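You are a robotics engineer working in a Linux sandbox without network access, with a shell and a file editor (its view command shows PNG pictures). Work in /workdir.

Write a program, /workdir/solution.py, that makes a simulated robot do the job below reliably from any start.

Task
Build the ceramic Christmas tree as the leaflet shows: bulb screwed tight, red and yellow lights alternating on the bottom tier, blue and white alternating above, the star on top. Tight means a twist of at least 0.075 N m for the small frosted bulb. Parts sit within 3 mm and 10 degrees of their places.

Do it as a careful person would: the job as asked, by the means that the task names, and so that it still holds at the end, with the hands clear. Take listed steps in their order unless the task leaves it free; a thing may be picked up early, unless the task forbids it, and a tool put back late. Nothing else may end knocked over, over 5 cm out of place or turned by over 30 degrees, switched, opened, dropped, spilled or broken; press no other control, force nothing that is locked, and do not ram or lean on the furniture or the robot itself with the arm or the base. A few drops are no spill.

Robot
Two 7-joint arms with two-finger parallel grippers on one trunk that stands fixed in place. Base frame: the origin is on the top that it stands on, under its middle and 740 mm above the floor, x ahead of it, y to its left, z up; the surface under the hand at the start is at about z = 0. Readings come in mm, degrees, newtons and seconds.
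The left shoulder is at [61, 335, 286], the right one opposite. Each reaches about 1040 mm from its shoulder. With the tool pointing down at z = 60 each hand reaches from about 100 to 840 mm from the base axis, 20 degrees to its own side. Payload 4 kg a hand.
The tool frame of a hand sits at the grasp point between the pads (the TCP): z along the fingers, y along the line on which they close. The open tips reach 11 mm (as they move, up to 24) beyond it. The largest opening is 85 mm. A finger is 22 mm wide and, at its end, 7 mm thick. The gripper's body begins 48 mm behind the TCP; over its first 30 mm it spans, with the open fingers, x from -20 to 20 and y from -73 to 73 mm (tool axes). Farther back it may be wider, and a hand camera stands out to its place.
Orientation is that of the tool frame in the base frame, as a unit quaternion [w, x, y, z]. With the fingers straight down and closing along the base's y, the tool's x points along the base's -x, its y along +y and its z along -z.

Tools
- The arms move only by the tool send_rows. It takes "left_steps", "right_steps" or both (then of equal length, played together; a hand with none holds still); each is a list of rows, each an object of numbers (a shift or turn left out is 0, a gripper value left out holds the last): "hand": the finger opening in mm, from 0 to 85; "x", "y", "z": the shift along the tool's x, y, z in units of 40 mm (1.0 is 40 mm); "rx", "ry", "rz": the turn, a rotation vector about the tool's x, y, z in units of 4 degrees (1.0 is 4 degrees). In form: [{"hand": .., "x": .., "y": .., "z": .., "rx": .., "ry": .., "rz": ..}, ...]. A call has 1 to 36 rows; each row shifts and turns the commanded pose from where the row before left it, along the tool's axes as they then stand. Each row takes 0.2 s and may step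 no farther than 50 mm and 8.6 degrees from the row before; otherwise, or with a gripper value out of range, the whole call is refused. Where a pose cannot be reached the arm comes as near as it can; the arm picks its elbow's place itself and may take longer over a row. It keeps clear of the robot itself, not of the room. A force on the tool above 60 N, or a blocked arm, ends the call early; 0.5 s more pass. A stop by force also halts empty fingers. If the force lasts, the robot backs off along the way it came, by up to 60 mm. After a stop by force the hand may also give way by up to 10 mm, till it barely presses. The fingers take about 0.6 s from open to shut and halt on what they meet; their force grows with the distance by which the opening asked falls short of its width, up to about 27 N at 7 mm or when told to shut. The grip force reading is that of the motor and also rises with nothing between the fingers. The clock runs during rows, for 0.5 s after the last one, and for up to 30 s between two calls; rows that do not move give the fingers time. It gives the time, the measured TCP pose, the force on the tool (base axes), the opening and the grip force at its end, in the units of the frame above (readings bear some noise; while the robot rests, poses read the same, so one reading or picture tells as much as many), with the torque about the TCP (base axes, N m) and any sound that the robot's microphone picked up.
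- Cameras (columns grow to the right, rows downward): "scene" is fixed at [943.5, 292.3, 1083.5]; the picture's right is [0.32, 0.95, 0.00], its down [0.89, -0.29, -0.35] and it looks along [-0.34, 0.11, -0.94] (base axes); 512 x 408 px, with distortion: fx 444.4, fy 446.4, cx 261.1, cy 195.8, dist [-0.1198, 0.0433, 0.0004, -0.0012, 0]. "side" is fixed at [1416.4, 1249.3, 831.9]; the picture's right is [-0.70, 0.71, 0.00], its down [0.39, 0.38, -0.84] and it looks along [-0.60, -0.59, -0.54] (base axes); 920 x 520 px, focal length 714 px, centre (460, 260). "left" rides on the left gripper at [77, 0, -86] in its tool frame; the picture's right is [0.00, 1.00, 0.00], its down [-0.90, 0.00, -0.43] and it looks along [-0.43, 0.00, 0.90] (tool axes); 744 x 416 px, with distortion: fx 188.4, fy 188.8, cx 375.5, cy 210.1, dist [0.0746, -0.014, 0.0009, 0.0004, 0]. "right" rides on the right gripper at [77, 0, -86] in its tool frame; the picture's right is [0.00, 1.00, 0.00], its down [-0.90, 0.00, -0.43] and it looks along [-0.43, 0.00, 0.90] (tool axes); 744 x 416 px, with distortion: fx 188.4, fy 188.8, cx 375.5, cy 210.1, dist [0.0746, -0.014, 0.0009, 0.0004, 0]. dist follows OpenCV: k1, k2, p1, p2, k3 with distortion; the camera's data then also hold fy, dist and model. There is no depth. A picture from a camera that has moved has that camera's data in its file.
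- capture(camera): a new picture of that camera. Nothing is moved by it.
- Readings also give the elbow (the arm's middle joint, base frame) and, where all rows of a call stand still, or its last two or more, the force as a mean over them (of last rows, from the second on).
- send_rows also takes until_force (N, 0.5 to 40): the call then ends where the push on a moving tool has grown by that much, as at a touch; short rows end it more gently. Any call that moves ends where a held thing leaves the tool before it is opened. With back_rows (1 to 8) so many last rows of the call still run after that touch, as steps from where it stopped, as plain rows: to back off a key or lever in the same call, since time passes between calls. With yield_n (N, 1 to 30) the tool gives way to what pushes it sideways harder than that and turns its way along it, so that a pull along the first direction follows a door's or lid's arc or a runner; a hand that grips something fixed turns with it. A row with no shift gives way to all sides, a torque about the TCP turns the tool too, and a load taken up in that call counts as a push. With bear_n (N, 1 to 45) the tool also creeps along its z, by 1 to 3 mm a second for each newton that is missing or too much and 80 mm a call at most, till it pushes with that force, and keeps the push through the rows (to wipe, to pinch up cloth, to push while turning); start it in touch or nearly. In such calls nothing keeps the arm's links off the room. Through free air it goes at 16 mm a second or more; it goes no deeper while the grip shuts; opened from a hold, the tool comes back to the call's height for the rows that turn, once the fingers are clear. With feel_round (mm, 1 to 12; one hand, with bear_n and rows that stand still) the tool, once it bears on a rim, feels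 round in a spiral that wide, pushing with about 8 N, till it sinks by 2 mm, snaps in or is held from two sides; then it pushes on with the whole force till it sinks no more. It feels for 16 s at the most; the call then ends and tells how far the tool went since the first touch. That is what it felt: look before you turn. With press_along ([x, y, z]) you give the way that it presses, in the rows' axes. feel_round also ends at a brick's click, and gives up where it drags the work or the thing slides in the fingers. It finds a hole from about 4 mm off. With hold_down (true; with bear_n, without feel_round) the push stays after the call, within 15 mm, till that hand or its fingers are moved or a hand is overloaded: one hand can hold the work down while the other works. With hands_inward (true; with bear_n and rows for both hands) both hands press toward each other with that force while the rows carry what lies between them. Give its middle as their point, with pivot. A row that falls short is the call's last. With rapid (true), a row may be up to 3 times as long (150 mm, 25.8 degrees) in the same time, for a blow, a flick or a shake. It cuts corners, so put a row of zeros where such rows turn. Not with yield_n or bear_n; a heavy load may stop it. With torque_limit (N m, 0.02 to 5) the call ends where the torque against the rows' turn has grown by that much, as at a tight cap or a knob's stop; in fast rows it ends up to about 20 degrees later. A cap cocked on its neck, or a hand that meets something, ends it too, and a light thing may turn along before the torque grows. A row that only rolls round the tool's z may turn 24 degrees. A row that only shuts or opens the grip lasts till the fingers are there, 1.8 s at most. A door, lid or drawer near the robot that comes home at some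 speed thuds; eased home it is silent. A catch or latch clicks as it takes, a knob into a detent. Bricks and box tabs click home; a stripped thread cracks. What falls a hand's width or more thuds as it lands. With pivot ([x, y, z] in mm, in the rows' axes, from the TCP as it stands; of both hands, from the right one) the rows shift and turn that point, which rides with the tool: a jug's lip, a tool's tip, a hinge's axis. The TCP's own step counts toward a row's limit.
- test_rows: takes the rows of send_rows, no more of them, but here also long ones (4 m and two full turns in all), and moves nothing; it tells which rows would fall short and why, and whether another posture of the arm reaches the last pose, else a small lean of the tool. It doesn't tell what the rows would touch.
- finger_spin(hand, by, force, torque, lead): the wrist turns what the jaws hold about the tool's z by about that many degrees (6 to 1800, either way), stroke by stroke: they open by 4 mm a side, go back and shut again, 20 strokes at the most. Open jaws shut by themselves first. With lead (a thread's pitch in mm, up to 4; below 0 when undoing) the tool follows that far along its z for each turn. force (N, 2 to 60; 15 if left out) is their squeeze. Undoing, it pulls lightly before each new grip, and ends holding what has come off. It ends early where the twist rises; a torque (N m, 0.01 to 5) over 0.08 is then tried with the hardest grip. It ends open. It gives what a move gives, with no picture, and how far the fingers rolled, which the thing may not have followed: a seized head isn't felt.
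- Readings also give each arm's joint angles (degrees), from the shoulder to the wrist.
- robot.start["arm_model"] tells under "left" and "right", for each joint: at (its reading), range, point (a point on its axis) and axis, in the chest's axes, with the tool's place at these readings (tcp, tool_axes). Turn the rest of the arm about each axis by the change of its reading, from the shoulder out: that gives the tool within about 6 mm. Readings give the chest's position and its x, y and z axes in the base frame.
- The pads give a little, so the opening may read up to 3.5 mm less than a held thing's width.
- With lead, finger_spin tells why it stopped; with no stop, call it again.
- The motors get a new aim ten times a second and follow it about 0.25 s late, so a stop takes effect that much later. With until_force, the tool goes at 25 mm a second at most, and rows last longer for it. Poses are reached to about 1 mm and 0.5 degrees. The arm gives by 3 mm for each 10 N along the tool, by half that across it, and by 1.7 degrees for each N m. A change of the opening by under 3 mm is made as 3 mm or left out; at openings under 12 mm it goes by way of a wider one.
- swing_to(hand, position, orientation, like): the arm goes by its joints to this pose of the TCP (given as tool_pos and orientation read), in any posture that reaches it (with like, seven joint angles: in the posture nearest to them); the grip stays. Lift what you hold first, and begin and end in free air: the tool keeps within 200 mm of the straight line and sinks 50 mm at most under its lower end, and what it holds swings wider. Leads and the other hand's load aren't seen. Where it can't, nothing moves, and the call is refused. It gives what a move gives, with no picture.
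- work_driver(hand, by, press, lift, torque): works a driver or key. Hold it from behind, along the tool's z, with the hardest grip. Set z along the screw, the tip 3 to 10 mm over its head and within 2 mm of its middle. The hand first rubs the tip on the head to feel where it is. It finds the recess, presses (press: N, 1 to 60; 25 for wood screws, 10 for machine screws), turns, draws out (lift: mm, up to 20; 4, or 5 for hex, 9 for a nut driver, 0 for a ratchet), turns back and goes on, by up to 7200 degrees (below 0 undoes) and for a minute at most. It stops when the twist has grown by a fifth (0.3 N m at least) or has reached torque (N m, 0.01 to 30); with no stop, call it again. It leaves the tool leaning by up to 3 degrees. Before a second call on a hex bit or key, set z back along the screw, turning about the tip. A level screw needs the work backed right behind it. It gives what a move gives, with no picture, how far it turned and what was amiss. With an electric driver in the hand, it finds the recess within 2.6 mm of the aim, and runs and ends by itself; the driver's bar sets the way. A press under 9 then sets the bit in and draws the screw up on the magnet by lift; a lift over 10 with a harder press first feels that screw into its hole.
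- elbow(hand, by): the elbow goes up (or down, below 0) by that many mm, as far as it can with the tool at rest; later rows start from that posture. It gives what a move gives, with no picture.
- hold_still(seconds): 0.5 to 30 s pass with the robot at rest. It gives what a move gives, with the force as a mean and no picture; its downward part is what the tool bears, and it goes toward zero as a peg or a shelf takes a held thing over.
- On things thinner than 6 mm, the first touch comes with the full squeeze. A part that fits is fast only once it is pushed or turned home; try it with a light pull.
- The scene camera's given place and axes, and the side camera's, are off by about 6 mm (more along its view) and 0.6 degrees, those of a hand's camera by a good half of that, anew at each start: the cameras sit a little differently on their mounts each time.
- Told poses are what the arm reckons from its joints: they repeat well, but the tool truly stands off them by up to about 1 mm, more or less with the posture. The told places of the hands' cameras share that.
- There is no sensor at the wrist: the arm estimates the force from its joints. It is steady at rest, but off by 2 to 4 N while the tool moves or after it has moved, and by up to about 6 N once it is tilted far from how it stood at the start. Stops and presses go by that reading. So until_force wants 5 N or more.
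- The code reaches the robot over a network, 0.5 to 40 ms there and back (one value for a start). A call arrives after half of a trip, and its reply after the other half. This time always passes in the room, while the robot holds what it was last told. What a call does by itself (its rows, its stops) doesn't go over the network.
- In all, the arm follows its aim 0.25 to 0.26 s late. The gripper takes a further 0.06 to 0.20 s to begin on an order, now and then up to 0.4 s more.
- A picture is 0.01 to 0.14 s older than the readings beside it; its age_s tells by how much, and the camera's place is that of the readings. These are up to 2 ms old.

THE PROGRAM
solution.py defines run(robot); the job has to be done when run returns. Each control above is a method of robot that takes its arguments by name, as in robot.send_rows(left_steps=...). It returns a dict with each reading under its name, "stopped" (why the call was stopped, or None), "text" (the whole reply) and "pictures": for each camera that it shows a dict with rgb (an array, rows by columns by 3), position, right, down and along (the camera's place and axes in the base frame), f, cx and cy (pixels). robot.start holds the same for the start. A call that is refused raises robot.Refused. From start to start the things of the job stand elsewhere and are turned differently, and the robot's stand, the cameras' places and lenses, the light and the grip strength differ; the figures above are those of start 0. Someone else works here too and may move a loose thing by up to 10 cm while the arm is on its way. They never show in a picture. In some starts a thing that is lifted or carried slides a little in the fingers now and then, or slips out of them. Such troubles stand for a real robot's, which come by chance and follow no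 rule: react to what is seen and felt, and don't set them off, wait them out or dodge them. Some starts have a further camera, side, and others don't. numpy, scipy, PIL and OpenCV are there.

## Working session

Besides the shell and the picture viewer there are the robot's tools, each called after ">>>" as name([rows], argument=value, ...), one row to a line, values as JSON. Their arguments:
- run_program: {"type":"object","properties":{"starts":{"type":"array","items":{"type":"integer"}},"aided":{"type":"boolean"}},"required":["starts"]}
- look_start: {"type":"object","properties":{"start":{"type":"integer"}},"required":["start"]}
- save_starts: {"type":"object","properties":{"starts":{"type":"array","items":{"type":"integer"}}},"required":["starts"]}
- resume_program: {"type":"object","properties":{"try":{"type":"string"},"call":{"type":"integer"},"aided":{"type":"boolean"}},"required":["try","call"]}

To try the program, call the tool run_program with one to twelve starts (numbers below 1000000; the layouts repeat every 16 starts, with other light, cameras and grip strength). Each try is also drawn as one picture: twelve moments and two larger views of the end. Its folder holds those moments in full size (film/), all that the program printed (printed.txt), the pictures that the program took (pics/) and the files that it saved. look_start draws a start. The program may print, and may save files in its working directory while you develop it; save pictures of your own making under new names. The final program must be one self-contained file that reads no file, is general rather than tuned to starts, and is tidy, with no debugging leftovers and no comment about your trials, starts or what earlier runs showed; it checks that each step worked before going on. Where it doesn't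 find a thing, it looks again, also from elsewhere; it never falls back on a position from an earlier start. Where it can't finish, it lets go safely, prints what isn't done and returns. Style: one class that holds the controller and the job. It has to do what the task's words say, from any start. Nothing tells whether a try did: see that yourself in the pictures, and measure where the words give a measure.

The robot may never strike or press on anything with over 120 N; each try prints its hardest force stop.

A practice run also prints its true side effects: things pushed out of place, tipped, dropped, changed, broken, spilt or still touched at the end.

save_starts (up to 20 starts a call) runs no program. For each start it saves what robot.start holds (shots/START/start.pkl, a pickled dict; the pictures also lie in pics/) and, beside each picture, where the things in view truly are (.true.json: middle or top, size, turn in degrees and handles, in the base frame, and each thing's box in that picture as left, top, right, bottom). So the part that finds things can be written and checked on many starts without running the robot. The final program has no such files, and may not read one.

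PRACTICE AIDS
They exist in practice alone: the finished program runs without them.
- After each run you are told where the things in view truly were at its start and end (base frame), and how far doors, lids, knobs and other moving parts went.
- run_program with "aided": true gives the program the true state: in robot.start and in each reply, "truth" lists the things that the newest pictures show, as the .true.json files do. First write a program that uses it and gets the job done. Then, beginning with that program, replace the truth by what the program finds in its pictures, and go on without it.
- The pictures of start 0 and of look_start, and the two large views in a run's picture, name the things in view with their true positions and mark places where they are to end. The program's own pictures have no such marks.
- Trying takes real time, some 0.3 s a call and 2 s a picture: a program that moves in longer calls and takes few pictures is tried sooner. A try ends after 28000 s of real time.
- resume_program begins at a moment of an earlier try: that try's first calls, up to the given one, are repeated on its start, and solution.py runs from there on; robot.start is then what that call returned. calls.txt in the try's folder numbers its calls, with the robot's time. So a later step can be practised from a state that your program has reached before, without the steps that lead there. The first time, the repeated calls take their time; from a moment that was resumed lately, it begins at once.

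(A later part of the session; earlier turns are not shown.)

```bash
cd /workdir; cat src/a_head.py src/b_vision.py src/c_hand.py
```

```text
"""Builds the ceramic Christmas tree with the left arm and its hand camera.

Lengths are in mm, angles in degrees, places in the robot's base frame. A thing's own frame has its
origin in the middle of its foot (of a light, the bulb and the star: the end of the stem) and z up
along its axis.
"""
from functools import lru_cache, partial
from itertools import product
from types import SimpleNamespace as Record

import cv2
import numpy as np
from scipy.optimize import least_squares
from scipy.spatial import ConvexHull
from scipy.spatial.transform import Rotation

UP = np.array([0.0, 0.0, 1.0])
TABLE = ((380, 755), (-20, 870))                # x and y range of the table top that is searched
UPPER_ARM, FOREARM, WRIST = 420.5, 316.0, 309.0
CAMERA = (77, 0, -86)                           # in the tool's frame
# The leaflets' boards and the neighbouring kits as boxes: x range, y range, top.
FURNITURE = [((0, 365 - 0.61 * z), (-10, 435), z + 25) for z in range(0, 265, 25)] + [
    ((0, 350), (425, 900), 270), ((0, 366), (425, 900), 15), ((0, 366), (-400, -10), 270), ((0, 800), (-400, -22), 110)]
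# Where the camera looks down on the table from: x, y, yaw.
SURVEY = ((470, 760, -25), (470, 500, -25), (470, 220, -35), (560, 200, -90), (600, 520, -90), (600, 800, -90),
          (690, 740, -180), (690, 460, -180), (660, 170, -180), (580, 400, -270), (580, 660, -270))

PARTS = {("tray", None): 1, ("block", None): 1, ("star", None): 1, ("base", None): 1, ("large", None): 1,
         ("medium", None): 1, ("top", None): 1, ("bulb", None): 1,
         ("peg", "red"): 3, ("peg", "yellow"): 3, ("peg", "blue"): 3, ("peg", "white"): 3}
LIGHTS = {"large": ("yellow", "red"), "medium": ("white", "blue")}  # white goes over yellow, blue over red
SMALL = ("peg", "bulb", "star")
TIGHT = 0.12                                    # twist in N m to which the bulb is screwed
WOOD = {"tray": (40, 108), "block": (22.5, 65)}  # half sizes of the lights' tray and of the star's block
WOOD_TOP = 22.0
TRAY_HOLES = np.array([(x, y, WOOD_TOP) for x in (-21, 21) for y in range(-90, 91, 36)])
BULB_HOLE = np.array([0.0, -32.5, WOOD_TOP])    # in the block
STAR_FOOT = np.array([0.0, 32.5, 10.0])         # in the block

# Tiers. frills: the inner edge of each white frill as (radius between two tips, radius at a tip,
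# height, angle of a tip); sockets and bore: (radius, height).
TIERS = {
    "large": Record(frills=((64, 76, 12, 0), (44.8, 51.8, 32, 15)), sockets=(71, 20.5), bore=(16.6, 61)),
    "medium": Record(frills=((47.7, 56.6, 12, 0), (30, 34.4, 32, 15)), sockets=(51, 20.5), bore=(11.7, 58)),
    "top": Record(frills=((31.5, 36.7, 12, 0), (22, 25, 32, 15)), sockets=None, bore=(2.8, 62)),
}
# The bulk of the round things as discs (radius, top), widest first.
BULK = {
    "base": ((57, 18), (50, 32), (26, 46)),
    "large": ((81, 14), (77, 22), (56, 35), (44, 41), (34, 47), (26, 61)),
    "medium": ((61, 14), (57, 22), (38, 34), (29, 40), (24, 45), (19.5, 58)),
    "top": ((39, 14), (28, 34), (17, 44), (9, 62)),
}
TREE = ((81, 79), (61, 125), (20, 137))         # that of the lower tiers with their lights
# The bulk of a light and of the bulb as balls (place along the axis, radius).
BALLS = {"peg": ((3, 3), (10, 4), (17, 6.3), (24, 6.3), (32, 4)), "bulb": ((5, 6), (14, 7), (24, 9.5), (34, 11), (45, 9.5))}
LYING = {"peg": (21, 6.2), "bulb": (34, 11)}    # where along it a lying thing is gripped, and its axis's height
BASE_CIRCLES = ((25.4, 44.5), (46.1, 32.7))
# Profiles (height, radius) of the convex parts of turned things.
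PEG_STEM = ((0, 2.6), (12, 2.6))
PEG_BODY = ((12, 4.8), (17, 5.8), (23, 6.2), (27.5, 5.5), (31.5, 3.9), (36.3, 0.8))
BULB_THREAD = ((0, 4), (2, 5.7), (15, 5.7))
BULB_GLASS = tuple((34 - 20.5 * np.cos(a), 11 * np.sin(a)) for a in np.linspace(0.5, np.pi, 16))

# How the things are gripped. spares: by how much the fingers open wider than the thing on their way in; turns: the
# turns about its axis at which it can be taken. A style is (tilt of the hand against the thing, x and z of the grip
# point in the tool's frame, its place along the thing's axis, the width there and, for a grip from end to end, the
# hand's swing). There are styles for an upright thing, for standing up a lying one, and for shifting a lying one.
LEANS = ((0, 0), (-14, -2), (14, 2), (-24, -4), (-32, -4), (24, 4), (32, 4))
ACROSS = [(side * tilt, side * x, z) for tilt, x, z in ((90, 0, 19.5), (90, -7, 19.5), (90, 7, 19.5), (65, -7, 21), (115, 7, 21),
                                                        (50, -7.5, 20.6), (130, 7.5, 20.6)) for side in (1, -1)]
ALL_ROUND = range(0, 360, 15)
GRIPS = {
    "peg": Record(spares=(12, 7), turns=ALL_ROUND,
                  upright=[(tilt, x, 18, 22.5, 12.4) for tilt, x in LEANS + ((0, -7), (0, 7), (-14, 6), (14, -6))],
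                  standing_up=[(tilt, -7.5, 20.4, 22, 12.4) for tilt in (40, 32, 50)],
                  shifting=[(tilt, x, z, 21, 12.4) for tilt, x, z in ACROSS]
                  + [(90, -6.5, 19.5, 6, 5.2), (-90, 6.5, 19.5, 6, 5.2)]
                  + [(tilt, x, z - 1, 18, 36, 90) for tilt, x, z in ACROSS]),
    "bulb": Record(spares=(14, 7), turns=ALL_ROUND, upright=[(tilt, x, 15, 34, 21.6) for tilt, x in LEANS],
                   standing_up=[(tilt, -4.5, 18, 34, 21.6) for tilt in (40, 32, 50)],
                   shifting=[(tilt, x, 17, 34, 21.6) for tilt, x, _ in ACROSS] + [(90, -5, 16, 8, 11.5), (-90, 5, 16, 8, 11.5)]),
    "star": Record(spares=(15,), turns=(0, 180), upright=[(tilt, 0, 17, 37, 12.8) for tilt, _ in LEANS[:4]]),
    "large": Record(spares=(20,), turns=ALL_ROUND, upright=[(tilt, 0, 14, 54, 52) for tilt, _ in LEANS[:3]]),
    "medium": Record(spares=(20,), turns=ALL_ROUND, upright=[(tilt, 0, 15, 53, 38.8) for tilt, _ in LEANS[:3]]),
    "top": Record(spares=(20,), turns=ALL_ROUND, upright=[(tilt, 0, 16, 54, 17.6) for tilt, _ in LEANS[:3]]),
}
# Where each part goes: the part under it, its height on that part, how deep it enters, the steps in which it may be turned.
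STACK = {"bulb": ("base", 40.5, 5.5, 15), "large": ("base", 32, 14, 15), "medium": ("large", 46.5, 14.5, 60),
         "top": ("medium", 43.5, 14.5, 30), "star": ("top", 50, 12, 60)}

# The qualities of a picture that are looked at, from its red, green and blue as shares of the table's.
CHANNELS = {
    "red": lambda r, g, b: r - np.maximum(2 * g - b, b),
    "yellow": lambda r, g, b: np.minimum(r, g) - b,
    "gold": lambda r, g, b: np.minimum(r, g) - np.minimum(b, 1.1),
    "blue": lambda r, g, b: b - np.maximum(r, g),
    "green": lambda r, g, b: g - np.maximum(r, b),
    "white": lambda r, g, b: (np.minimum(r, g) + 2 * b) / 3,
    "light": lambda r, g, b: (r + g) / 2,
    "frill": lambda r, g, b: (r + b) / 2,
    "wood": lambda r, g, b: r - b,
    "shaded": lambda r, g, b: cv2.merge((r, g, b)),
}
# What an edge must stand out by in them.
NOISE = {"red": 0.06, "yellow": 0.06, "gold": 0.06, "blue": 0.06, "green": 0.03, "white": 0.025, "shaded": 0.05, "light": 0.05, "frill": 0.1}


class TreeBuilder:
    """The controller of the arm, the camera work and the job."""

    def __init__(self, robot):
        self.robot = robot
        self.random = np.random.default_rng(0)
        self.shoulder = np.add(robot.start["chest position"], robot.start["arm_model"]["left"]["point"][1])
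        self.mount = np.zeros(6)    # shift and turn of the hand camera from its told place
        self.grey = np.ones(3)      # the table's colour in the pictures
        self.things = []            # the things whose places are known
        self.ghosts = []            # missing things, which the hand still keeps clear of where they last were
        self.held = None            # the thing in the fingers
        self.hold = None            # the tool's frame in that of the held thing
        self.width = 0              # the opening with which it is held
        self.origin = None          # the seat that it was taken from
        self.aim = None             # the pose at which the hand is to take or leave a thing
        self.barred = []            # such poses with which there was trouble
        self.lost_at = None         # where a thing last went missing
        self.adrift = False         # whether the tree, as far as it is built, has to be found anew
        self.troubles = 0           # how often something has gone wrong
        self.surveyed = False
        self.wound = 0              # how far the bulb has been screwed in
        self.tight = False
        self.inspected = False
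        self.read(robot.start)

    # ------------------------------------------------------------------ geometry

    @staticmethod
    def turn(axis, degrees):
        return Rotation.from_euler(axis, degrees, degrees=True).as_matrix()

    @classmethod
    def hand_axes(cls, angles):
        """Tool axes for (yaw, roll, tilt): the camera faces along yaw, and the fingers lean that way by tilt."""
        return cls.turn("ZXY", np.multiply(angles, (1, 1, -1))) * (-1, 1, -1)

    @staticmethod
    def heading(vector):
        return float(np.degrees(np.arctan2(vector[1], vector[0])))

    @staticmethod
    def wrap(angle, period=360):
        return (angle + period / 2) % period - period / 2

    @classmethod
    def thing(cls, kind, position, yaw=0.0, colour=None):
        return Record(kind=kind, colour=colour, p=np.array(position, float), R=cls.turn("z", yaw), seat=None, level=position[2])

    @staticmethod
    def upright(frame):
        return frame.R[2, 2] > 0.7

    @staticmethod
    def chain(*frames):
        """The frame that results where each frame is given in the one before it."""
        p, R = np.zeros(3), np.eye(3)
        for frame in frames:
            p, R = p + R @ frame.p, R @ frame.R
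        return Record(p=p, R=R)

    @staticmethod
    def inverse(frame):
        return Record(p=-frame.p @ frame.R, R=frame.R.T)

    @classmethod
    def frame(cls, pose):
        """The tool's frame at a pose (x, y, z, yaw, roll, tilt)."""
        return Record(p=pose[:3], R=cls.hand_axes(pose[3:]))

    @staticmethod
    def pose_of(frame):
        return np.r_[frame.p, Rotation.from_matrix(frame.R * (-1, 1, -1)).as_euler("ZXY", degrees=True) * (1, 1, -1)]

    @staticmethod
    def on(thing, points):
        """Points of a thing's own frame in the base frame."""
        return np.asarray(points, float) @ thing.R.T + thing.p

    @staticmethod
    def ring(radius, height, count, centre=(0, 0)):
        angles = np.arange(count) * 2 * np.pi / count
        return np.c_[centre[0] + radius * np.cos(angles), centre[1] + radius * np.sin(angles), np.full(count, height)]

    # ------------------------------------------------------------------ pictures

    def as_view(self, picture, tool, opening):
        view = Record(picture=picture, tool=tool, opening=opening, channels={})
        self.place_camera(view)
        return view

    def place_camera(self, view):
        """Sets the camera's pose, corrected for its mount, and marks the pixels that the hand hides."""
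        view.eye, view.axes = self.mounted(view.picture, self.mount)
        view.free = np.zeros(view.picture["rgb"].shape[:2], np.uint8)
        view.free[3:-3, 3:-3] = 1
        for low, high in self.hand_boxes(view.opening)[:-3]:
            low = np.maximum(low, (-99, -99, -85))
            self.hide(view, self.on(view.tool, list(product(*zip(low, high)))))

    def hide(self, view, corners):
        cv2.fillConvexPoly(view.free, cv2.convexHull(np.round(self.project(view, corners)).astype(np.int32)), 0)

    def without(self, view, things):
        """The view without the pixels that these things cover."""
        view = Record(**{**vars(view), "free": view.free.copy()})
        for thing in filter(None, things):
            self.hide(view, self.on(thing, self.bulk_points(thing)))
        return view

    @staticmethod
    def mounted(picture, mount):
        axes = np.array([picture["right"], picture["down"], picture["along"]], float).T
        return picture["position"] + axes @ mount[:3], axes @ Rotation.from_rotvec(mount[3:], degrees=True).as_matrix()

    @staticmethod
    def project(view, points):
        """Pixel places of points; those outside the lens's field land far outside the picture."""
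        picture = view.picture
        local = ((points - view.eye) @ view.axes).astype(np.float32)
        depth = np.maximum(local[..., 2], np.hypot(local[..., 0], local[..., 1]) / 2.4 + 1e-3)
        x, y = local[..., 0] / depth, local[..., 1] / depth
        k1, k2, p1, p2, k3 = map(float, picture.get("dist", (0,) * 5))
        r2 = x * x + y * y
        radial = 1 + r2 * (k1 + r2 * (k2 + r2 * k3))
        u = x * radial + 2 * p1 * x * y + p2 * (r2 + 2 * x * x)
        v = y * radial + 2 * p2 * x * y + p1 * (r2 + 2 * y * y)
        return np.stack([u * picture["f"] + picture["cx"], v * picture.get("fy", picture["f"]) + picture["cy"]], -1)

    @staticmethod
    def sample(image, pixels, border=cv2.BORDER_REPLICATE):
        pixels = np.asarray(pixels, np.float32)
        grid = pixels.reshape(-1, pixels.shape[-2], 2)
        values = cv2.remap(image, grid, None, cv2.INTER_LINEAR, borderMode=border)
        return values.reshape(pixels.shape[:-1] + image.shape[2:])

    def visible(self, view, pixels):
        return self.sample(view.free, pixels, cv2.BORDER_CONSTANT) > 0

    def channel(self, view, name):
        """One quality of a picture, such as its redness; "pale" is what is whiter than its surroundings."""
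        if name not in view.channels and name == "pale":
            white = self.channel(view, "white")
            view.channels[name] = white - cv2.medianBlur(np.clip(white * 128, 0, 255).astype(np.uint8), 45) / np.float32(128)
        elif name not in view.channels:
            shares = cv2.GaussianBlur((view.picture["rgb"] / self.grey).astype(np.float32), (0, 0), 0.6)
            view.channels[name] = CHANNELS[name](*cv2.split(shares))
        return view.channels[name]

    @staticmethod
    def over_table(points, margin=0):
        (x0, x1), (y0, y1) = TABLE
        x, y = points[..., 0], points[..., 1]
        return (x > x0 + margin) & (x < x1 - margin) & (y > y0 + margin) & (y < y1 - margin)

    @staticmethod
    def table_grid(height, step=1.5):
        (x0, x1), (y0, y1) = TABLE
        x, y = np.meshgrid(np.arange(x0 - 15, x1 + 15, step), np.arange(y0 - 15, y1 + 15, step), indexing="ij")
        return np.stack([x, y, np.full_like(x, height)], -1)

    def top_view(self, views, name, height):
        """A map of the table as seen from above, sharp at that height: the median of all views."""
        grid = self.table_grid(height)
        layers, count = [], 0
        for view in views:
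            pixels = self.project(view, grid)
            reach = np.linalg.norm(grid[..., :2] - view.eye[:2], axis=-1)
            good = self.visible(view, pixels) & (reach < 1.1 * (view.eye[2] - height))
            layers.append(np.where(good, self.sample(self.channel(view, name), pixels), 9))
            count = count + good
        ranked = np.sort(layers, axis=0)
        layer = sum(np.take_along_axis(ranked, np.maximum(i, 0)[None], 0)[0] for i in ((count - 1) // 2, count // 2)) / 2
        layer[count == 0] = np.median(layer[count > 0]) if count.any() else 0
        return layer.astype(np.float32)

    def candidates(self, layer, inside, outside, yaws=(0,), count=1, least=0.02):
        """The places (x, y, yaw) where a map is highest at a shape's inside points and low at its outside points."""
        grid = self.table_grid(0)
        step = grid[1, 0, 0] - grid[0, 0, 0]
        half = int(np.linalg.norm(np.r_[inside, outside][:, :2], axis=1).max() / step) + 3
        scores = []
        for yaw in yaws:
            kernel = np.zeros((2 * half + 1, 2 * half + 1), np.float32)
            for points, sign in ((inside, 1), (outside, -1)):
                cells = np.round(points @ self.turn("z", yaw).T / step).astype(int)[:, :2] + half
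                np.add.at(kernel, tuple(cells.T), sign / len(points))
            scores.append(cv2.filter2D(layer, -1, cv2.GaussianBlur(kernel, (0, 0), 0.7), borderType=cv2.BORDER_REPLICATE))
        score, best = np.max(scores, 0) * self.over_table(grid), np.argmax(scores, 0)
        cells = map(tuple, np.argwhere((score >= cv2.dilate(score, np.ones((9, 9), np.uint8))) & (score > least)))
        return [(*grid[cell][:2], yaws[best[cell]]) for cell in sorted(cells, key=lambda cell: -score[cell])[:count]]

    # ------------------------------------------------------------------ how the things look

    @classmethod
    def convex_parts(cls, thing):
        """The small things as convex parts, each with the channel in which it stands out."""
        def turned(profile):
            return np.vstack([cls.ring(radius, height, 24) for height, radius in profile])

        if thing.kind == "peg":
            return [(thing.colour, turned(PEG_BODY)), (thing.colour, turned(PEG_STEM))]
        if thing.kind == "bulb":
            return [("white", turned(BULB_GLASS)), ("yellow", turned(BULB_THREAD))]
        parts = []
        for tip in range(0, 360, 72):
            corners = [(radius * np.sin(np.radians(tip + side)), y, 36.5 + radius * np.cos(np.radians(tip + side)))
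                       for radius, side, half in ((24, 0, 2.5), (10.3, 36, 2.5), (10.3, -36, 2.5), (0, 0, 6.4))
                       for y in (-half, half)]
            parts.append(("gold", np.array(corners)))
        return parts + [("gold", turned(((12, 5.8), (18, 5.5), (24, 3))))]

    @classmethod
    def silhouette(cls, thing, eye):
        """The outline of a small thing as seen from eye, given in the thing's frame."""
        parts = cls.convex_parts(thing)
        ray = parts[0][1].mean(0) - eye
        distance = np.linalg.norm(ray)
        side = np.cross(ray, (0.6, 0.8, 0.01))
        frame = np.array([side, np.cross(side, ray), ray])
        frame /= np.linalg.norm(frame, axis=1, keepdims=True)

        def flat(points):
            local = (points - eye) @ frame.T
            return local[:, :2] / local[:, 2:] * distance

        hulls = [ConvexHull(flat(corners)) for _, corners in parts]
        for (name, corners), hull in zip(parts, hulls):
            loop = np.r_[hull.vertices, hull.vertices[0]]
            along = np.r_[0, np.cumsum(np.linalg.norm(np.diff(hull.points[loop], axis=0), axis=1))]
            marks = np.arange(0, along[-1], distance / 190)
            points, ahead = (np.stack([np.interp(marks + shift, along, c, period=along[-1]) for c in corners[loop].T], 1)
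                             for shift in (0, 0.2))
            keep = np.ones(len(points), bool)
            for other in hulls:
                if other is not hull:
                    keep &= (flat(points) @ other.equations[:, :2].T + other.equations[:, 2]).max(1) > 0.6
            yield name, points[keep], ahead[keep]

    @classmethod
    def frill(cls, shape, angles):
        inner, outer, height, tip = shape
        radius = inner + (outer - inner) * (1 - np.abs(cls.wrap(angles - tip, 30)) / 15) ** 1.9
        return np.c_[radius * np.cos(np.radians(angles)), radius * np.sin(np.radians(angles)), np.full(len(angles), height)]

    @classmethod
    def sockets(cls, kind):
        return cls.ring(*TIERS[kind].sockets, 6)

    @classmethod
    def markings(cls, thing, eye):
        """The edges on a large thing that can be seen from eye, given in the thing's frame."""
        def circle(name, radius, height, centre=(0, 0), dark_inside=True):
            points = cls.ring(radius, height, int(10 + 2.5 * radius), centre)
            radial = points - (centre[0], centre[1], height)
            return name, points, points + np.cross(UP, radial) * (-0.2 if dark_inside else 0.2) / radius

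        def facing(curve, slope):
            name, points, ahead = curve
            normal = points * (1, 1, 0) / np.hypot(*points.T[:2])[:, None] * np.tan(np.radians(slope)) + UP
            keep = ((eye - points) * normal).sum(1) > 0
            return name, points[keep], ahead[keep]

        def rectangle(x, y):
            corners = np.array([(x, -y, WOOD_TOP), (x, y, WOOD_TOP), (-x, y, WOOD_TOP), (-x, -y, WOOD_TOP)])
            for a, b in zip(corners, np.roll(corners, -1, 0)):
                points = np.linspace(a, b, 14)[1:-1]
                yield "light", points, points + (b - a) * 0.002

        if thing.kind == "tray":
            return [circle("light", 3, WOOD_TOP, hole) for hole in TRAY_HOLES]
        if thing.kind == "block":
            return [circle("light", 6.5, WOOD_TOP, BULB_HOLE), *rectangle(*WOOD["block"])]
        if thing.kind == "base":
            boss, shelf = (circle("white", *size, dark_inside=False) for size in BASE_CIRCLES)
            return [circle("frill", 8, 46), boss, facing(shelf, 40)]
        tier = TIERS[thing.kind]
        curves = [circle("green" if tier.sockets else "light", *tier.bore)]
        angles = np.arange(1.25, 360, 2.5)
        for shape, slope in zip(tier.frills, (68, 55)):
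            bare = np.abs(cls.wrap(angles, 60)) > (8 if tier.sockets and shape is tier.frills[0] else 0)
            curves.append(facing(("frill", cls.frill(shape, angles[bare]), cls.frill(shape, angles[bare] - 0.2)), slope))
        if tier.sockets:
            curves += [facing(circle("light", 3, hole[2], hole), 50) for hole in cls.sockets(thing.kind)]
        return curves

    def edges(self, thing, views, gap):
        """Per view and channel: points on the thing's edges, and the step in pixels to their bright side."""
        found = []
        for view in views:
            eye = (view.eye - thing.p) @ thing.R
            curves = list(self.silhouette(thing, eye) if thing.kind in SMALL else self.markings(thing, eye))
            for name in sorted({curve[0] for curve in curves if len(curve[1])}):
                points, ahead = (np.vstack([curve[i] for curve in curves if curve[0] == name]) for i in (1, 2))
                pixels = self.project(view, self.on(thing, points))
                along = self.project(view, self.on(thing, ahead)) - pixels
                step = along[:, ::-1] * (gap, -gap) / (np.linalg.norm(along, axis=1, keepdims=True) + 1e-9)
                keep = self.visible(view, pixels - step) & self.visible(view, pixels + step)
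                if thing is self.held and name == "white":
                    name = "shaded"
                elif thing.kind == "peg" and thing is not self.held and self.upright(thing):
                    keep &= points[:, 2] > (19 if name == "white" else 11)      # below that it is in its own shadow
                if keep.any():
                    found.append((view, name, points[keep], step[keep]))
        return found

    def contrast(self, edges, positions, axes):
        """For each of several poses, by how many noise levels each edge point stands out."""
        columns = [np.zeros((len(positions), 0))]
        for view, name, points, step in edges:
            pixels = self.project(view, points @ axes.transpose(0, 2, 1) + positions[:, None])
            image = self.channel(view, name)
            rise = (self.sample(image, pixels + step) - self.sample(image, pixels - step)) / NOISE[name]
            columns.append(np.abs(rise).mean(-1) if name == "shaded" else rise)
        return np.hstack(columns)

    def judge(self, thing, views):
        """Notes the share of a thing's edges that the views show (NaN where it is out of view), and how sharply."""
        values = self.contrast(self.edges(thing, views, 1.0), thing.p[None], thing.R[None])
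        thing.seen, thing.sharp = (np.tanh(values).mean(), np.arcsinh(values).mean()) if values.size >= 12 else (np.nan, 0)

    def fit(self, thing, views, spread, frame=np.eye(3), caution=0.01):
        """Moves a thing's pose onto its edges in the views; spread is how far (3 shifts, 3 turns) it may be off."""
        spread = np.array(spread, float)
        free = spread > 0
        middle = UP * {"peg": 20, "bulb": 34, "star": 36}.get(thing.kind, 20)
        centre, axes = self.on(thing, middle), thing.R

        def poses(shares):
            change = np.zeros((len(shares), 6))
            change[:, free] = shares * spread[free]
            turned = Rotation.from_rotvec(change[:, 3:] @ frame.T, degrees=True).as_matrix() @ axes
            return centre + change[:, :3] @ frame.T - turned @ middle, turned

        mean, scatter = np.zeros(free.sum()), np.eye(free.sum())
        for gap in (2.0, 1.4, 0.9, 0.9):
            edges = self.edges(thing, views, gap)
            if sum(len(points) for _, _, points, _ in edges) < 12:
                break
            for _ in range(2):
                shares = self.random.multivariate_normal(mean, scatter, 45 * free.sum())
                score = np.arcsinh(self.contrast(edges, *poses(shares))).mean(1) - caution * (shares ** 2).sum(1)
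                best = shares[np.argsort(-score)[:len(shares) // 9]]
                mean, scatter = best.mean(0), 0.85 * np.cov(best.T).reshape(scatter.shape) + 0.15 * scatter
            (thing.p,), (thing.R,) = poses(mean[None])
        self.judge(thing, views)

    # ------------------------------------------------------------------ the hand and the arm

    @staticmethod
    def finger_tip(opening):
        """How far the finger tips reach beyond the TCP."""
        return float(np.interp(opening, (0, 25, 40, 52, 65, 75, 85), (24.2, 24, 23, 21.5, 18.5, 15.5, 11)))

    @classmethod
    def hand_boxes(cls, opening):
        """The hand as boxes (low corner, high corner) in the tool's frame; the last three are out of the camera's sight."""
        tip, gap = cls.finger_tip(opening), opening / 2
        finger = [((-11, gap, tip - 38), (11, gap + 7.5, tip)),
                  ((-8, gap + 7, tip - 38), (8, gap + 14, tip - 4)),
                  ((-20, gap * 0.6 + 3, -78), (20, gap + 18, tip - 37)),
                  ((-15, gap, -78), (15, min(gap + 42, 74), tip - 44))]
        mirrored = [((low[0], -high[1], low[2]), (high[0], -low[1], high[2])) for low, high in finger]
        span = min(gap + 58, 74)
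        return finger + mirrored + [((-20, -span, -100), (20, span, -48)), ((-38, -45, -150), (38, 45, -78)),
                                    ((38, -25, -112), (98, 25, -72)), ((0, -48, -163), (86, 48, -134)),
                                    ((-56, -19, -118), (-33, 19, -78))]

    @classmethod
    @lru_cache
    def hand_points(cls, opening):
        """Points all over the hand and the wrist, in the tool's frame."""
        clouds = [cls.ring(50, height, 24) for height in range(-300, -149, 25)]
        for low, high in cls.hand_boxes(opening):
            spacing = 6 if high[2] > 0 else 11
            grid = np.array(list(product(*(np.linspace(a, b, int((b - a) / spacing) + 2) for a, b in zip(low, high)))))
            clouds.append(grid[((grid == low) | (grid == high)).any(1)])
        return np.vstack(clouds)

    def posture(self, pose):
        """The arm with its elbow up: points along it, its stretch, and its last three joint angles."""
        axes = self.hand_axes(pose[3:])
        wrist = pose[:3] - WRIST * axes[:, 2]
        line = wrist - self.shoulder
        stretch = np.linalg.norm(line)
        line /= stretch
        across = np.cross(UP, line) / np.hypot(*line[:2])
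        along = min((stretch ** 2 + UPPER_ARM ** 2 - FOREARM ** 2) / (2 * stretch), UPPER_ARM)
        elbow = self.shoulder + along * line + np.sqrt(UPPER_ARM ** 2 - along ** 2) * np.cross(line, across)
        forearm = (wrist - elbow) / np.linalg.norm(wrist - elbow)
        hinge = np.cross(forearm, axes[:, 2])

        def between(a, b, axis):
            return np.degrees(np.arctan2(np.cross(a, b) @ axis, a @ b))

        joints = (between(across, hinge, forearm), np.degrees(np.arccos(forearm @ axes[:, 2])),
                  self.wrap(between(hinge, -axes[:, 1], axes[:, 2]) + 8))
        links = np.r_[np.linspace(self.shoulder, elbow, 9)[4:], np.linspace(elbow, wrist, 7)[1:]]
        return links, stretch, joints
```

```bash
cd /workdir; cat src/d_find.py src/e_move.py
```

```text
    # ------------------------------------------------------------------ finding the things

    @staticmethod
    def prisms(thing):
        """A thing's bulk as upright prisms: x, y, heading, half length, half width, rounding, top."""
        x, y, z = thing.p
        axis = thing.R[:, 2]
        yaw = np.degrees(np.arctan2(thing.R[1, 0], thing.R[0, 0]))
        if thing.kind in WOOD:
            return [(x, y, yaw, *WOOD[thing.kind], 0, WOOD_TOP)]
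        if thing.kind == "star":
            return [(x, y, yaw, 23, 3, 0, z + 46), (x, y, yaw, 2, 0, 6.5, z + 61)]
        if thing.kind in BULK:
            return [(x, y, 0, 0, 0, radius, z + top) for radius, top in BULK[thing.kind]]
        balls = BALLS[thing.kind]
        if axis[2] > 0.9:
            return [(x, y, 0, 0, 0, max(radius for _, radius in balls), z + sum(balls[-1]))]
        return [(*(thing.p + along * axis)[:2], 0, 0, 0, radius, z + along * axis[2] + radius) for along, radius in balls]

    @staticmethod
    def gaps(points, prisms):
        """Horizontal and vertical distance of each point from each prism; below zero within it."""
        x, y, yaw, length, width, rounding, top = np.array(prisms, float).reshape(-1, 7).T
        dx, dy = points[..., :1] - x, points[..., 1:2] - y
        cos, sin = np.cos(np.radians(yaw)), np.sin(np.radians(yaw))
        a, b = np.abs(dx * cos + dy * sin) - length, np.abs(dy * cos - dx * sin) - width
        beside = np.hypot(np.maximum(a, 0), np.maximum(b, 0)) + np.minimum(np.maximum(a, b), 0) - rounding
        return beside, points[..., 2:] - top

    def covered(self, points, things, margin):
        """Which points lie within a margin of the ground that these things cover."""
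        prisms = [prism for thing in things for prism in self.prisms(thing)[:1 if thing.kind in BULK else None]]
        return (self.gaps(np.asarray(points, float), prisms)[0] < margin).any(-1)

    def close_views(self, thing, views, count=4):
        middle = self.on(thing, UP * 20)
        views = [view for view in views if self.visible(view, self.project(view, middle[None]))[0]]
        return sorted(views, key=lambda view: np.linalg.norm(view.eye - middle))[:count]

    def best_fit(self, guesses, views, spread, caution=0.01):
        """Fits each guess at a thing and returns the one that the views show best."""
        for guess in guesses:
            self.fit(guess, self.close_views(guess, views), spread, caution=caution)
        return max(guesses, key=lambda guess: guess.sharp)

    def table_colour(self, views):
        grid = self.table_grid(0, 12).reshape(-1, 3)
        colours = []
        for view in views:
            pixels = self.project(view, grid)
            colours.append(self.sample(view.picture["rgb"], pixels)[self.visible(view, pixels)])
        return np.median(np.vstack(colours), axis=0)

    def wood_places(self, layer, half_x, half_y):
        """Where a wooden board of this size may lie."""
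        x, y = np.meshgrid(np.arange(-half_x - 6, half_x + 7, 3), np.arange(-half_y - 6, half_y + 7, 3))
        points = np.c_[x.ravel(), y.ravel(), np.zeros(x.size)]
        inside = (np.abs(points[:, 0]) < half_x) & (np.abs(points[:, 1]) < half_y)
        return self.candidates(np.clip(layer, 0, 0.35), points[inside], points[~inside], range(0, 180, 3))

    def hole_pixel(self, view, hole, reach):
        """The pixel at the middle of a tray hole that lies within reach of the given place, if it is in plain view."""
        offsets = np.arange(-reach - 9, reach + 9.1, 0.5)
        patch = np.stack([*np.meshgrid(offsets, offsets, indexing="ij"), np.zeros((len(offsets),) * 2)], -1) + hole
        pixels = self.project(view, patch)
        light = self.sample(self.channel(view, "light"), pixels)
        spots = cv2.GaussianBlur(light, (0, 0), 9) - cv2.GaussianBlur(light, (0, 0), 3)
        middle = patch[18:-18, 18:-18].reshape(-1, 3)[spots[18:-18, 18:-18].argmax()]
        radius = np.linalg.norm(patch - middle, axis=-1)
        wood, dark = np.median(light[abs(radius - 7) < 1]), light[radius < 3].min()
        if dark > 0.7 * wood or light[abs(radius - 7) < 1].min() < 0.75 * wood or not self.visible(view, pixels)[radius < 8].all():
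            return None
        weight = np.clip(((wood - light) / (wood - dark) - 0.3) / 0.4, 0, 1) * (radius < 6.5)
        return self.project(view, (patch * weight[..., None]).sum((0, 1)) / weight.sum())

    def calibrate(self, views):
        """Finds how the camera sits on its mount from the tray's holes. Returns whether that worked."""
        self.grey = self.table_colour(views)
        for view in views:
            view.channels.clear()
        places = self.wood_places(self.top_view(views, "wood", WOOD_TOP), *WOOD["tray"])
        if not places:
            return False
        guess = np.r_[self.mount, places[0]]

        def holes(values):
            return self.on(self.thing("tray", (*values[6:8], 0), values[8]), TRAY_HOLES)

        def errors(values):
            lenses = [self.mounted(view.picture, values[:6]) for view in views]
            places = holes(values)
            return np.concatenate([self.project(Record(picture=views[i].picture, eye=lenses[i][0], axes=lenses[i][1]), places[j])
                                   - pixel for i, j, pixel in sightings] + [values[:6] * (0.01, 0.01, 0.01, 0.1, 0.1, 0.1)])

        for reach in (14, 4):
            sightings = [(i, j, self.hole_pixel(view, hole, reach)) for i, view in enumerate(views)
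                         for j, hole in enumerate(holes(guess)) if np.linalg.norm((hole - view.eye)[:2]) < 240]
            sightings = [sighting for sighting in sightings if sighting[2] is not None]
            if len(sightings) < 24:
                return False
            result = least_squares(lambda change: errors(guess + change - 1), np.ones(9), loss="soft_l1", f_scale=0.3, diff_step=0.02)
            guess = guess + result.x - 1
            self.mount = guess[:6]
            for view in views:
                self.place_camera(view)
        return np.median(np.abs(result.fun)) < 0.3

    def all_of(self, kind, colour=None):
        return [thing for thing in self.things if thing.kind == kind and colour in (None, thing.colour)]

    def one(self, kind):
        if not self.all_of(kind):
            raise RuntimeError(f"the {kind} is not to be seen")
        return self.all_of(kind)[0]

    def missing(self):
        """The (kind, colour) of the things whose places aren't known."""
        return [part for part, count in PARTS.items() if len(self.all_of(*part)) < count]

    def take_stock(self, views):
        """Adds the missing things that these views show to the known ones."""
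        known = [thing for thing in self.things if not (self.adrift and self.root(thing).kind == "base")]
        views = [self.without(view, [thing for thing in known if thing.kind == "peg"]) for view in views]
        clear = [self.without(view, [thing for thing in known if thing.kind in BULK]) for view in views]
        maps = {}

        def layer(name, height):
            if (name, height) not in maps:
                maps[name, height] = self.top_view(clear, name, height)
            low = [thing for thing in self.things if not (self.adrift and self.root(thing).kind == "base") and thing.p[2] < height]
            return np.where(self.covered(self.table_grid(0), low, 2), np.median(maps[name, height]), maps[name, height])

        if self.adrift:
            self.find_tree(clear, layer)
        for kind, colour in self.missing():
            finder = self.find_wood if kind in WOOD else self.find_ceramic if kind in BULK else self.find_small
            found = self.find_seated(views, kind, colour) + finder(clear, layer, kind, colour)
            for thing in sorted(found, key=lambda thing: -thing.sharp):
                middle = self.on(thing, UP * 20)
                room = self.free([thing.seat]) if thing.seat else self.over_table(middle) and not self.covered(middle, self.standing(thing), 4)
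                if (kind, colour) in self.missing() and thing.seen > self.enough(thing) and room:
                    self.things.append(thing)
        self.ghosts = [ghost for ghost in self.ghosts if (ghost.kind, ghost.colour) in self.missing()]

    @staticmethod
    def enough(thing):
        """The share of a thing's edges that has to be seen. The bulb in the base is white on white, and the star glints."""
        if thing.kind in SMALL:
            return {"peg": 0.6, "bulb": 0.35, "star": 0.4}[thing.kind] if thing.seat else 0.75
        return 0.5

    def standing(self, thing):
        """The known things that stand too low to have that thing under them."""
        return [other for other in self.things if other is not self.held and other.p[2] < self.prisms(thing)[0][6]]

    def find_wood(self, views, layer, kind, colour):
        return [self.best_fit([self.thing(kind, (x, y, 0) + self.turn("z", yaw)[:, 1] * shift, yaw + turn)
                               for shift in (-10, -5, 0, 5, 10) for turn in (0, 180)], views, (2, 2, 0, 0, 0, 1.5))
                for x, y, yaw in self.wood_places(layer("wood", WOOD_TOP), *WOOD[kind])]

    def find_seated(self, views, kind, colour):
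        """A thing in one of the places that are made for it."""
        seats = self.tray_seats() + self.socket_seats(colour) if kind == "peg" else self.stack_seats(kind) + self.block_seats(kind)
        turns = range(0, 180, 30) if kind == "star" else range(0, 60, 10) if kind in TIERS else (0,)
        spread = (1, 1, 0, 0, 0, {"star": 12, "peg": 0, "bulb": 0}.get(kind, 4))
        found = [self.best_fit([self.seated(kind, colour, seat, turn) for turn in turns], views, spread, 0.05) for seat in seats]
        return [thing for thing in found if self.sits(thing)]

    def ceramic_places(self, layer, kind, level=0):
        """Where the base or a tier may stand at that height."""
        radius = BULK[kind][0][0]
        name, most = ("white", 1.6) if kind == "base" else ("green", 0.15)
        inside = np.vstack([self.ring(r, 0, int(2 * r)) for r in np.arange(2, 0.8 * radius, 2)])
        return self.candidates(np.clip(layer(name, level + 28), 0, most), inside, self.ring(radius + 6, 0, 90), count=2)

    def ceramic_near(self, views, kind, place, level=0):
        best = self.thing(kind, (*place[:2], level))
        turn = 4 * (kind != "base")
        for spread, step in ((4, 10), (1.5, 15)):
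            yaws = self.heading(best.R[:, 0]) + np.arange(0, 60 if turn else 1, step)
            best = self.best_fit([self.thing(kind, best.p, yaw) for yaw in yaws], views, (spread, spread, 0, 0, 0, turn))
        return best

    def find_ceramic(self, views, layer, kind, colour):
        return [self.ceramic_near(views, kind, place) for place in self.ceramic_places(layer, kind)]

    def find_tree(self, views, layer):
        """Finds the tree anew by its widest and its highest part, taking it to have turned as little as may be."""
        parts = [part for part in self.load(self.one("base")) if part.kind in BULK]
        widest, highest = parts[:2][-1], parts[-1]
        places = [highest.p] + self.ceramic_places(layer, widest.kind, widest.level)
        found = max((self.ceramic_near(views, highest.kind, place, highest.level) for place in places), key=lambda found: found.sharp)
        if found.seen > 0.45:
            period = 30 if highest.kind == "top" else 60
            found.R = highest.R @ self.turn("z", self.wrap(self.heading(highest.R.T @ found.R[:, 0]), period))
            self.shift(parts[0], self.chain(found, self.inverse(highest)))
            self.adrift = False

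    def laid(self, kind, middle, heading, colour=None):
        """A light or the bulb on its side, its thickest place over middle, its tip towards heading."""
        along, height = LYING[kind]
        thing = self.thing(kind, (middle[0], middle[1], height), 0, colour)
        thing.R = self.turn("z", heading) @ self.turn("y", 90)
        thing.p -= along * thing.R[:, 2]
        return thing

    def find_small(self, views, layer, kind, colour):
        """The bulb or the lights of one colour, standing or lying on the table."""
        if kind == "star":
            return []
        count = PARTS[kind, colour] - len(self.all_of(kind, colour))
        name = "pale" if colour in (None, "white") else colour
        found = []
        if kind == "peg":
            inside = np.r_[self.ring(1.5, 0, 6), self.ring(4, 0, 12)]
            for x, y, _ in self.candidates(np.maximum(layer(name, 22), -0.05), inside, self.ring(9, 0, 24), count=count + 4):
                found.append(self.best_fit([self.thing(kind, (x, y, 0), 0, colour)], views, (2, 2, 0, 0, 0, 0)))
        profile = PEG_STEM + PEG_BODY if kind == "peg" else BULB_GLASS
        along = np.arange(profile[0][0], profile[-1][0], 1.5)
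        radius = np.interp(along, *zip(*profile))
        inside, outside = (np.vstack([np.c_[along - LYING[kind][0], side * width, 0 * along] for side in (-1, 1)])
                           for width in (radius / 2, radius + 3))
        for x, y, yaw in self.candidates(np.maximum(layer(name, 8), -0.05), inside, outside, range(0, 360, 15), count + 2):
            guesses = [self.laid(kind, (x, y), yaw + turn, colour) for turn in (0, 180)]
            found.append(self.best_fit(guesses, views, (3, 3, 0, 0, 0, 8)))
        return found

    # ------------------------------------------------------------------ keeping clear

    def obstacles(self, but=()):
        """The table, the furniture and the known things as prisms."""
        prisms = [(600, 400, 0, 900, 900, 0, 0)]
        prisms += [((x0 + x1) / 2, (y0 + y1) / 2, 0, (x1 - x0) / 2, (y1 - y0) / 2, 0, top) for (x0, x1), (y0, y1), top in FURNITURE]
        for thing in self.things + self.ghosts:
            if thing is not self.held and not any(thing is other for other in but):
                prisms += self.prisms(thing)
        return np.array(prisms)

    def bulk_points(self, thing):
        """Points all over a thing, in its own frame."""
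        if thing.kind in BULK:
            return np.vstack([self.ring(radius, height, 48) for radius, top in BULK[thing.kind] for height in (0, top)])
        return np.vstack([corners for _, corners in self.convex_parts(thing)] + [np.zeros((1, 3))])

    def hand_gaps(self, pose, points, prisms):
        """The gaps between prisms and the arm, with these points of the tool's frame, at a pose."""
        prisms = prisms[self.gaps(pose[:3], prisms)[0] < 320]
        points = self.on(self.frame(pose), points)
        beside, above = self.gaps(points[points[:, 2] < prisms[:, 6].max() + 30], prisms)
        arm_beside, arm_above = self.gaps(self.posture(pose)[0], prisms)
        return np.r_[beside, arm_beside - 65], np.r_[above, arm_above - 65]

    def headroom(self, pose, prisms, opening, margin=10):
        """How far the hand, with what it holds, can come down from a pose and still keep its margin; below 0 it is too low."""
        points = self.hand_points(round(opening))
        if self.held:
            points = np.r_[points, self.on(self.inverse(self.hold), self.bulk_points(self.held))]
        margins = np.where(prisms[:, 6] > 100, 4, margin)
        prisms = prisms + np.outer(margins, (0, 0, 0, 0, 0, 1, 1))
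        beside, above = self.hand_gaps(pose, points, prisms)
        return above[beside < 0].min()

    def strain(self, pose):
        """How awkward a pose is for the arm; infinite where it is out of reach."""
        _, stretch, (twist, bend, roll) = self.posture(pose)
        if stretch > 722 or abs(twist) > 125 or not 12 < bend < 113 or abs(roll) > 168:
            return np.inf
        return (max(stretch - 670, 0) / 15 + max(abs(roll) - 135, 0) / 15 + max(bend - 100, 25 - bend, 0) / 5
                + max(abs(twist) - 80, 0) / 20)

    def cost(self, pose, opening, prisms, rise):
        """How awkward and how tight a pose is that is come to from rise above it."""
        strain = max(self.strain(pose), self.strain(self.raised(pose, rise)))
        if strain == np.inf:
            return strain
        beside, above = self.hand_gaps(pose, self.hand_points(opening), prisms)
        room = np.maximum(beside - 1.5, 2.5 * above)
        if room.min() < (-0.7 if self.held else 0.3):
            return np.inf
        troubles = sum(np.linalg.norm(pose[:3] - other[:3]) < 15 and np.abs(self.wrap(pose - other))[3:].max() < 12 for other in self.barred)
        return strain + max(6 - room[:, 1:].min(), 0) ** 2 / 6 + abs(self.unwound(pose)[3] - self.pose[3]) / 200 + 2 * troubles

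    # ------------------------------------------------------------------ moving

    @staticmethod
    def raised(pose, by):
        return pose + np.r_[0, 0, by, 0, 0, 0]

    def unwound(self, pose, roll=None):
        """The same pose with its yaw counted so that the last joint stays within its range between any two poses."""
        roll = self.posture(pose)[2][2] if roll is None else roll
        yaw = self.heading(self.on(self.frame(pose), -WRIST * UP) - self.shoulder) - roll - 170
        return np.r_[pose[:3], yaw + self.wrap(pose[3] - yaw), pose[4:]]

    def tool_pose(self, hand):
        w, x, y, z = self.reply[hand + "_orientation"]
        return self.pose_of(Record(p=self.reply[hand + "_tool_pos"], R=Rotation.from_quat((x, y, z, w)).as_matrix()))

    def read(self, reply):
        self.reply = reply
        self.pose = self.unwound(self.tool_pose("left"), reply["left_joint angles"][6])
        self.opening = reply["left_gripper_width"]
        if self.held:
            vars(self.held).update(vars(self.chain(self.frame(self.pose), self.inverse(self.hold))))

    def rows(self, poses, step):
        """The rows that lead from pose to pose, with a halt at each."""
        rows = []
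        for start, end in zip(poses, poses[1:]):
            count = int(max(np.linalg.norm((end - start)[:3]) / step, np.abs(end - start)[3:].sum() / 8.4)) + 1
            marks = [self.frame(pose) for pose in np.linspace(start, end, count + 1)]
            for here, there in zip(marks, marks[1:]):
                change = self.chain(self.inverse(here), there)
                values = np.r_[change.p / 40, Rotation.from_matrix(change.R).as_rotvec(degrees=True) / 4]
                rows.append(dict(zip(("x", "y", "z", "rx", "ry", "rz"), values.tolist())))
            rows.append({})
        return rows

    def call(self, control, **arguments):
        """Works one of the robot's controls, and notices where the held thing has slipped out."""
        try:
            self.read(control(**arguments))
        except self.robot.Refused as refusal:
            raise RuntimeError(f"a move was refused: {refusal}") from refusal
        if self.held and (self.opening < self.width - 4 or "left the tool" in (self.reply["stopped"] or "")):
            slipped, self.held = self.held, None
            slipped.p = slipped.p * (1, 1, 0)
            self.grip(self.width + 8)
            self.lose(slipped, "slipped out of the fingers")

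    def send(self, rows, hand="left", **options):
        """Sends rows until they end or the robot stops."""
        for first in range(0, len(rows), 36):
            self.call(self.robot.send_rows, **{hand + "_steps": rows[first:first + 36]}, **options)
            if self.reply["stopped"]:
                break

    def move(self, *poses, step=40, opening=None):
        """Moves through free air."""
        rows = self.rows([self.pose] + [self.unwound(pose) for pose in poses], step)
        if opening is not None:
            rows[0]["hand"] = opening
        self.send(rows)
        if self.reply["stopped"] or np.linalg.norm((self.pose - poses[-1])[:3]) > 8:
            raise RuntimeError(f"the hand didn't get to its place ({self.reply['stopped']})")

    def feel(self, pose, step, force):
        """Moves slowly towards a pose until the hand meets something. Returns how far it stayed short."""
        self.send(self.rows([self.pose, self.unwound(pose)], step), until_force=force)
        return np.linalg.norm((self.pose - pose)[:3])

    def grip(self, opening):
        self.send([{"hand": opening}])

    def route(self, waypoints, opening, least):
        """The lowest way over these poses that clears everything, and its length; infinite if it is out of reach."""
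        way = waypoints[:1]
        for a, b in zip(waypoints, waypoints[1:]):
            way += list(np.linspace(a, b, int(np.abs((b - a) / (130, 130, np.inf, 90, 25, 25)).max()) + 2)[1:])
        way, prisms = np.array(way), self.obstacles()
        needed = [max([least] + [pose[2] - self.headroom(pose, prisms, opening) for pose in np.linspace(a, b, 14)])
                  for a, b in zip(way, way[1:])]
        levels = np.minimum(np.maximum.accumulate(needed), np.maximum.accumulate(needed[::-1])[::-1])
        way[:, 2] = np.maximum(np.r_[way[0, 2], levels], np.r_[levels, way[-1, 2]])
        if any(self.strain(pose) == np.inf for pose in np.linspace(way[:-1], way[1:], 8)[1:-1].reshape(-1, 6)):
            return np.inf, None
        return np.linalg.norm(np.diff(way[:, :2], axis=0), axis=1).sum() + 5 * levels.max(), way

    def travel(self, goal, opening=None, least=0):
        """Goes to a pose, or as low over it as leaves room all round."""
        start, goal = self.pose, self.unwound(goal)

        def inward(pose):
            offset = np.r_[max(pose[0], 500), pose[1]] - self.shoulder[:2]
            return np.r_[self.shoulder[:2] + offset * min(1, 600 / np.linalg.norm(offset)), 0, pose[3], 0, 0]

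        width = max(self.opening, opening or 0)
        length, way = self.route([start, goal], width, least)
        if way is None or way[:, 2].max() > max(start[2], goal[2]) + 40:
            detour = self.route([start, inward(start), inward(goal), goal], width, least)
            way = detour[1] if detour[0] < length else way
        if way is None:
            raise RuntimeError("there is no clear way for the hand")
        way = [start, *way, self.raised(goal, max(-self.headroom(goal, self.obstacles(), width), 0))]
        for before, pose in zip(way, way[1:]):
            if np.abs(pose - before).max() > 0.5:
                self.move(pose, opening=opening)
                self.lift_elbow()
        if opening and abs(self.opening - opening) > 3:
            self.grip(opening)

    def lift_elbow(self):
        """Left to itself the arm swings its elbow aside, and so down towards the leaflet."""
        if self.reply["left_elbow"][2] < 530 and abs(self.reply["left_joint angles"][2]) > 20:
            self.call(self.robot.elbow, hand="left", by=250)

    def withdraw(self, by):
        self.move(self.raised(self.pose, by), step=20)

    # ------------------------------------------------------------------ looking

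    def look(self):
        return self.as_view(self.robot.capture(camera="left")["pictures"]["left"], self.frame(self.pose), self.opening)

    def look_from(self, x, y, yaw, height=260):
        """A view with the camera straight over a place."""
        def pose_at(turn, tilt):
            angles = (yaw + turn, 0, tilt)
            pose = np.r_[(x, y, height) - self.hand_axes(angles) @ CAMERA, angles]
            return self.raised(pose, max(-self.headroom(pose, prisms, self.opening, 25), 0))

        prisms = self.obstacles()
        poses = [(pose_at(turn, tilt), abs(turn) / 30 + abs(tilt + 8) / 5) for turn in range(-180, 180, 30) for tilt in (-8, 8, -24)]
        pose = min(poses, key=lambda entry: self.strain(entry[0]) + entry[0][2] / 30 + entry[1])[0]
        self.travel(pose, least=height - 110)
        return self.without(self.look(), [self.held])

    def look_round(self):
        """Views of the whole table, each time from somewhat other places."""
        x, y = self.random.uniform(-1, 1, 2) * (20, 50) * (self.troubles > 0)
        return [self.look_from(x + place[0], y + place[1], place[2]) for place in SURVEY]

    def survey(self):
        """Looks over the whole table, sets up the camera and finds the things."""
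        views = self.look_round()
        self.calibrate(views)
        self.take_stock(views)
        x, y, _ = self.one("tray").p
        self.surveyed = self.calibrate(views + [self.look_from(x, y, yaw, 170) for yaw in (-270, -190, -110, -30)])
        if not self.surveyed:
            self.things = []
            raise RuntimeError("the tray's holes, by which the camera is set up, are not to be made out")

    def lose(self, thing, why):
        """Gives up a thing's place as unknown, with all that sits on it. What is built on the base is kept as one."""
        self.lost_at, self.inspected = thing.p, False
        gone = self.load(thing)
        if thing.kind == "base" and len(gone) > 1:
            self.adrift = True
        else:
            self.things = [other for other in self.things if not any(other is one for one in gone)]
            self.ghosts += gone
        raise RuntimeError(f"the {thing.kind} {why}")

    def search(self):
        """Looks for the missing things, first round the place where one was lost, then all over the table."""
        (x0, x1), (y0, y1) = TABLE
        if (self.missing() or self.adrift) and self.lost_at is not None:
            places = np.clip(self.ring(60, 0, 3, self.lost_at)[:, :2], (x0 + 70, y0 + 130), (x1 - 50, y1 - 50))
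            self.lost_at = None
            self.take_stock([self.look_from(x, y, self.pose[3]) for x, y in places])
        if self.missing() or self.adrift:
            self.take_stock(self.look_round())
        if self.adrift:
            raise RuntimeError("the tree is not to be seen")
```

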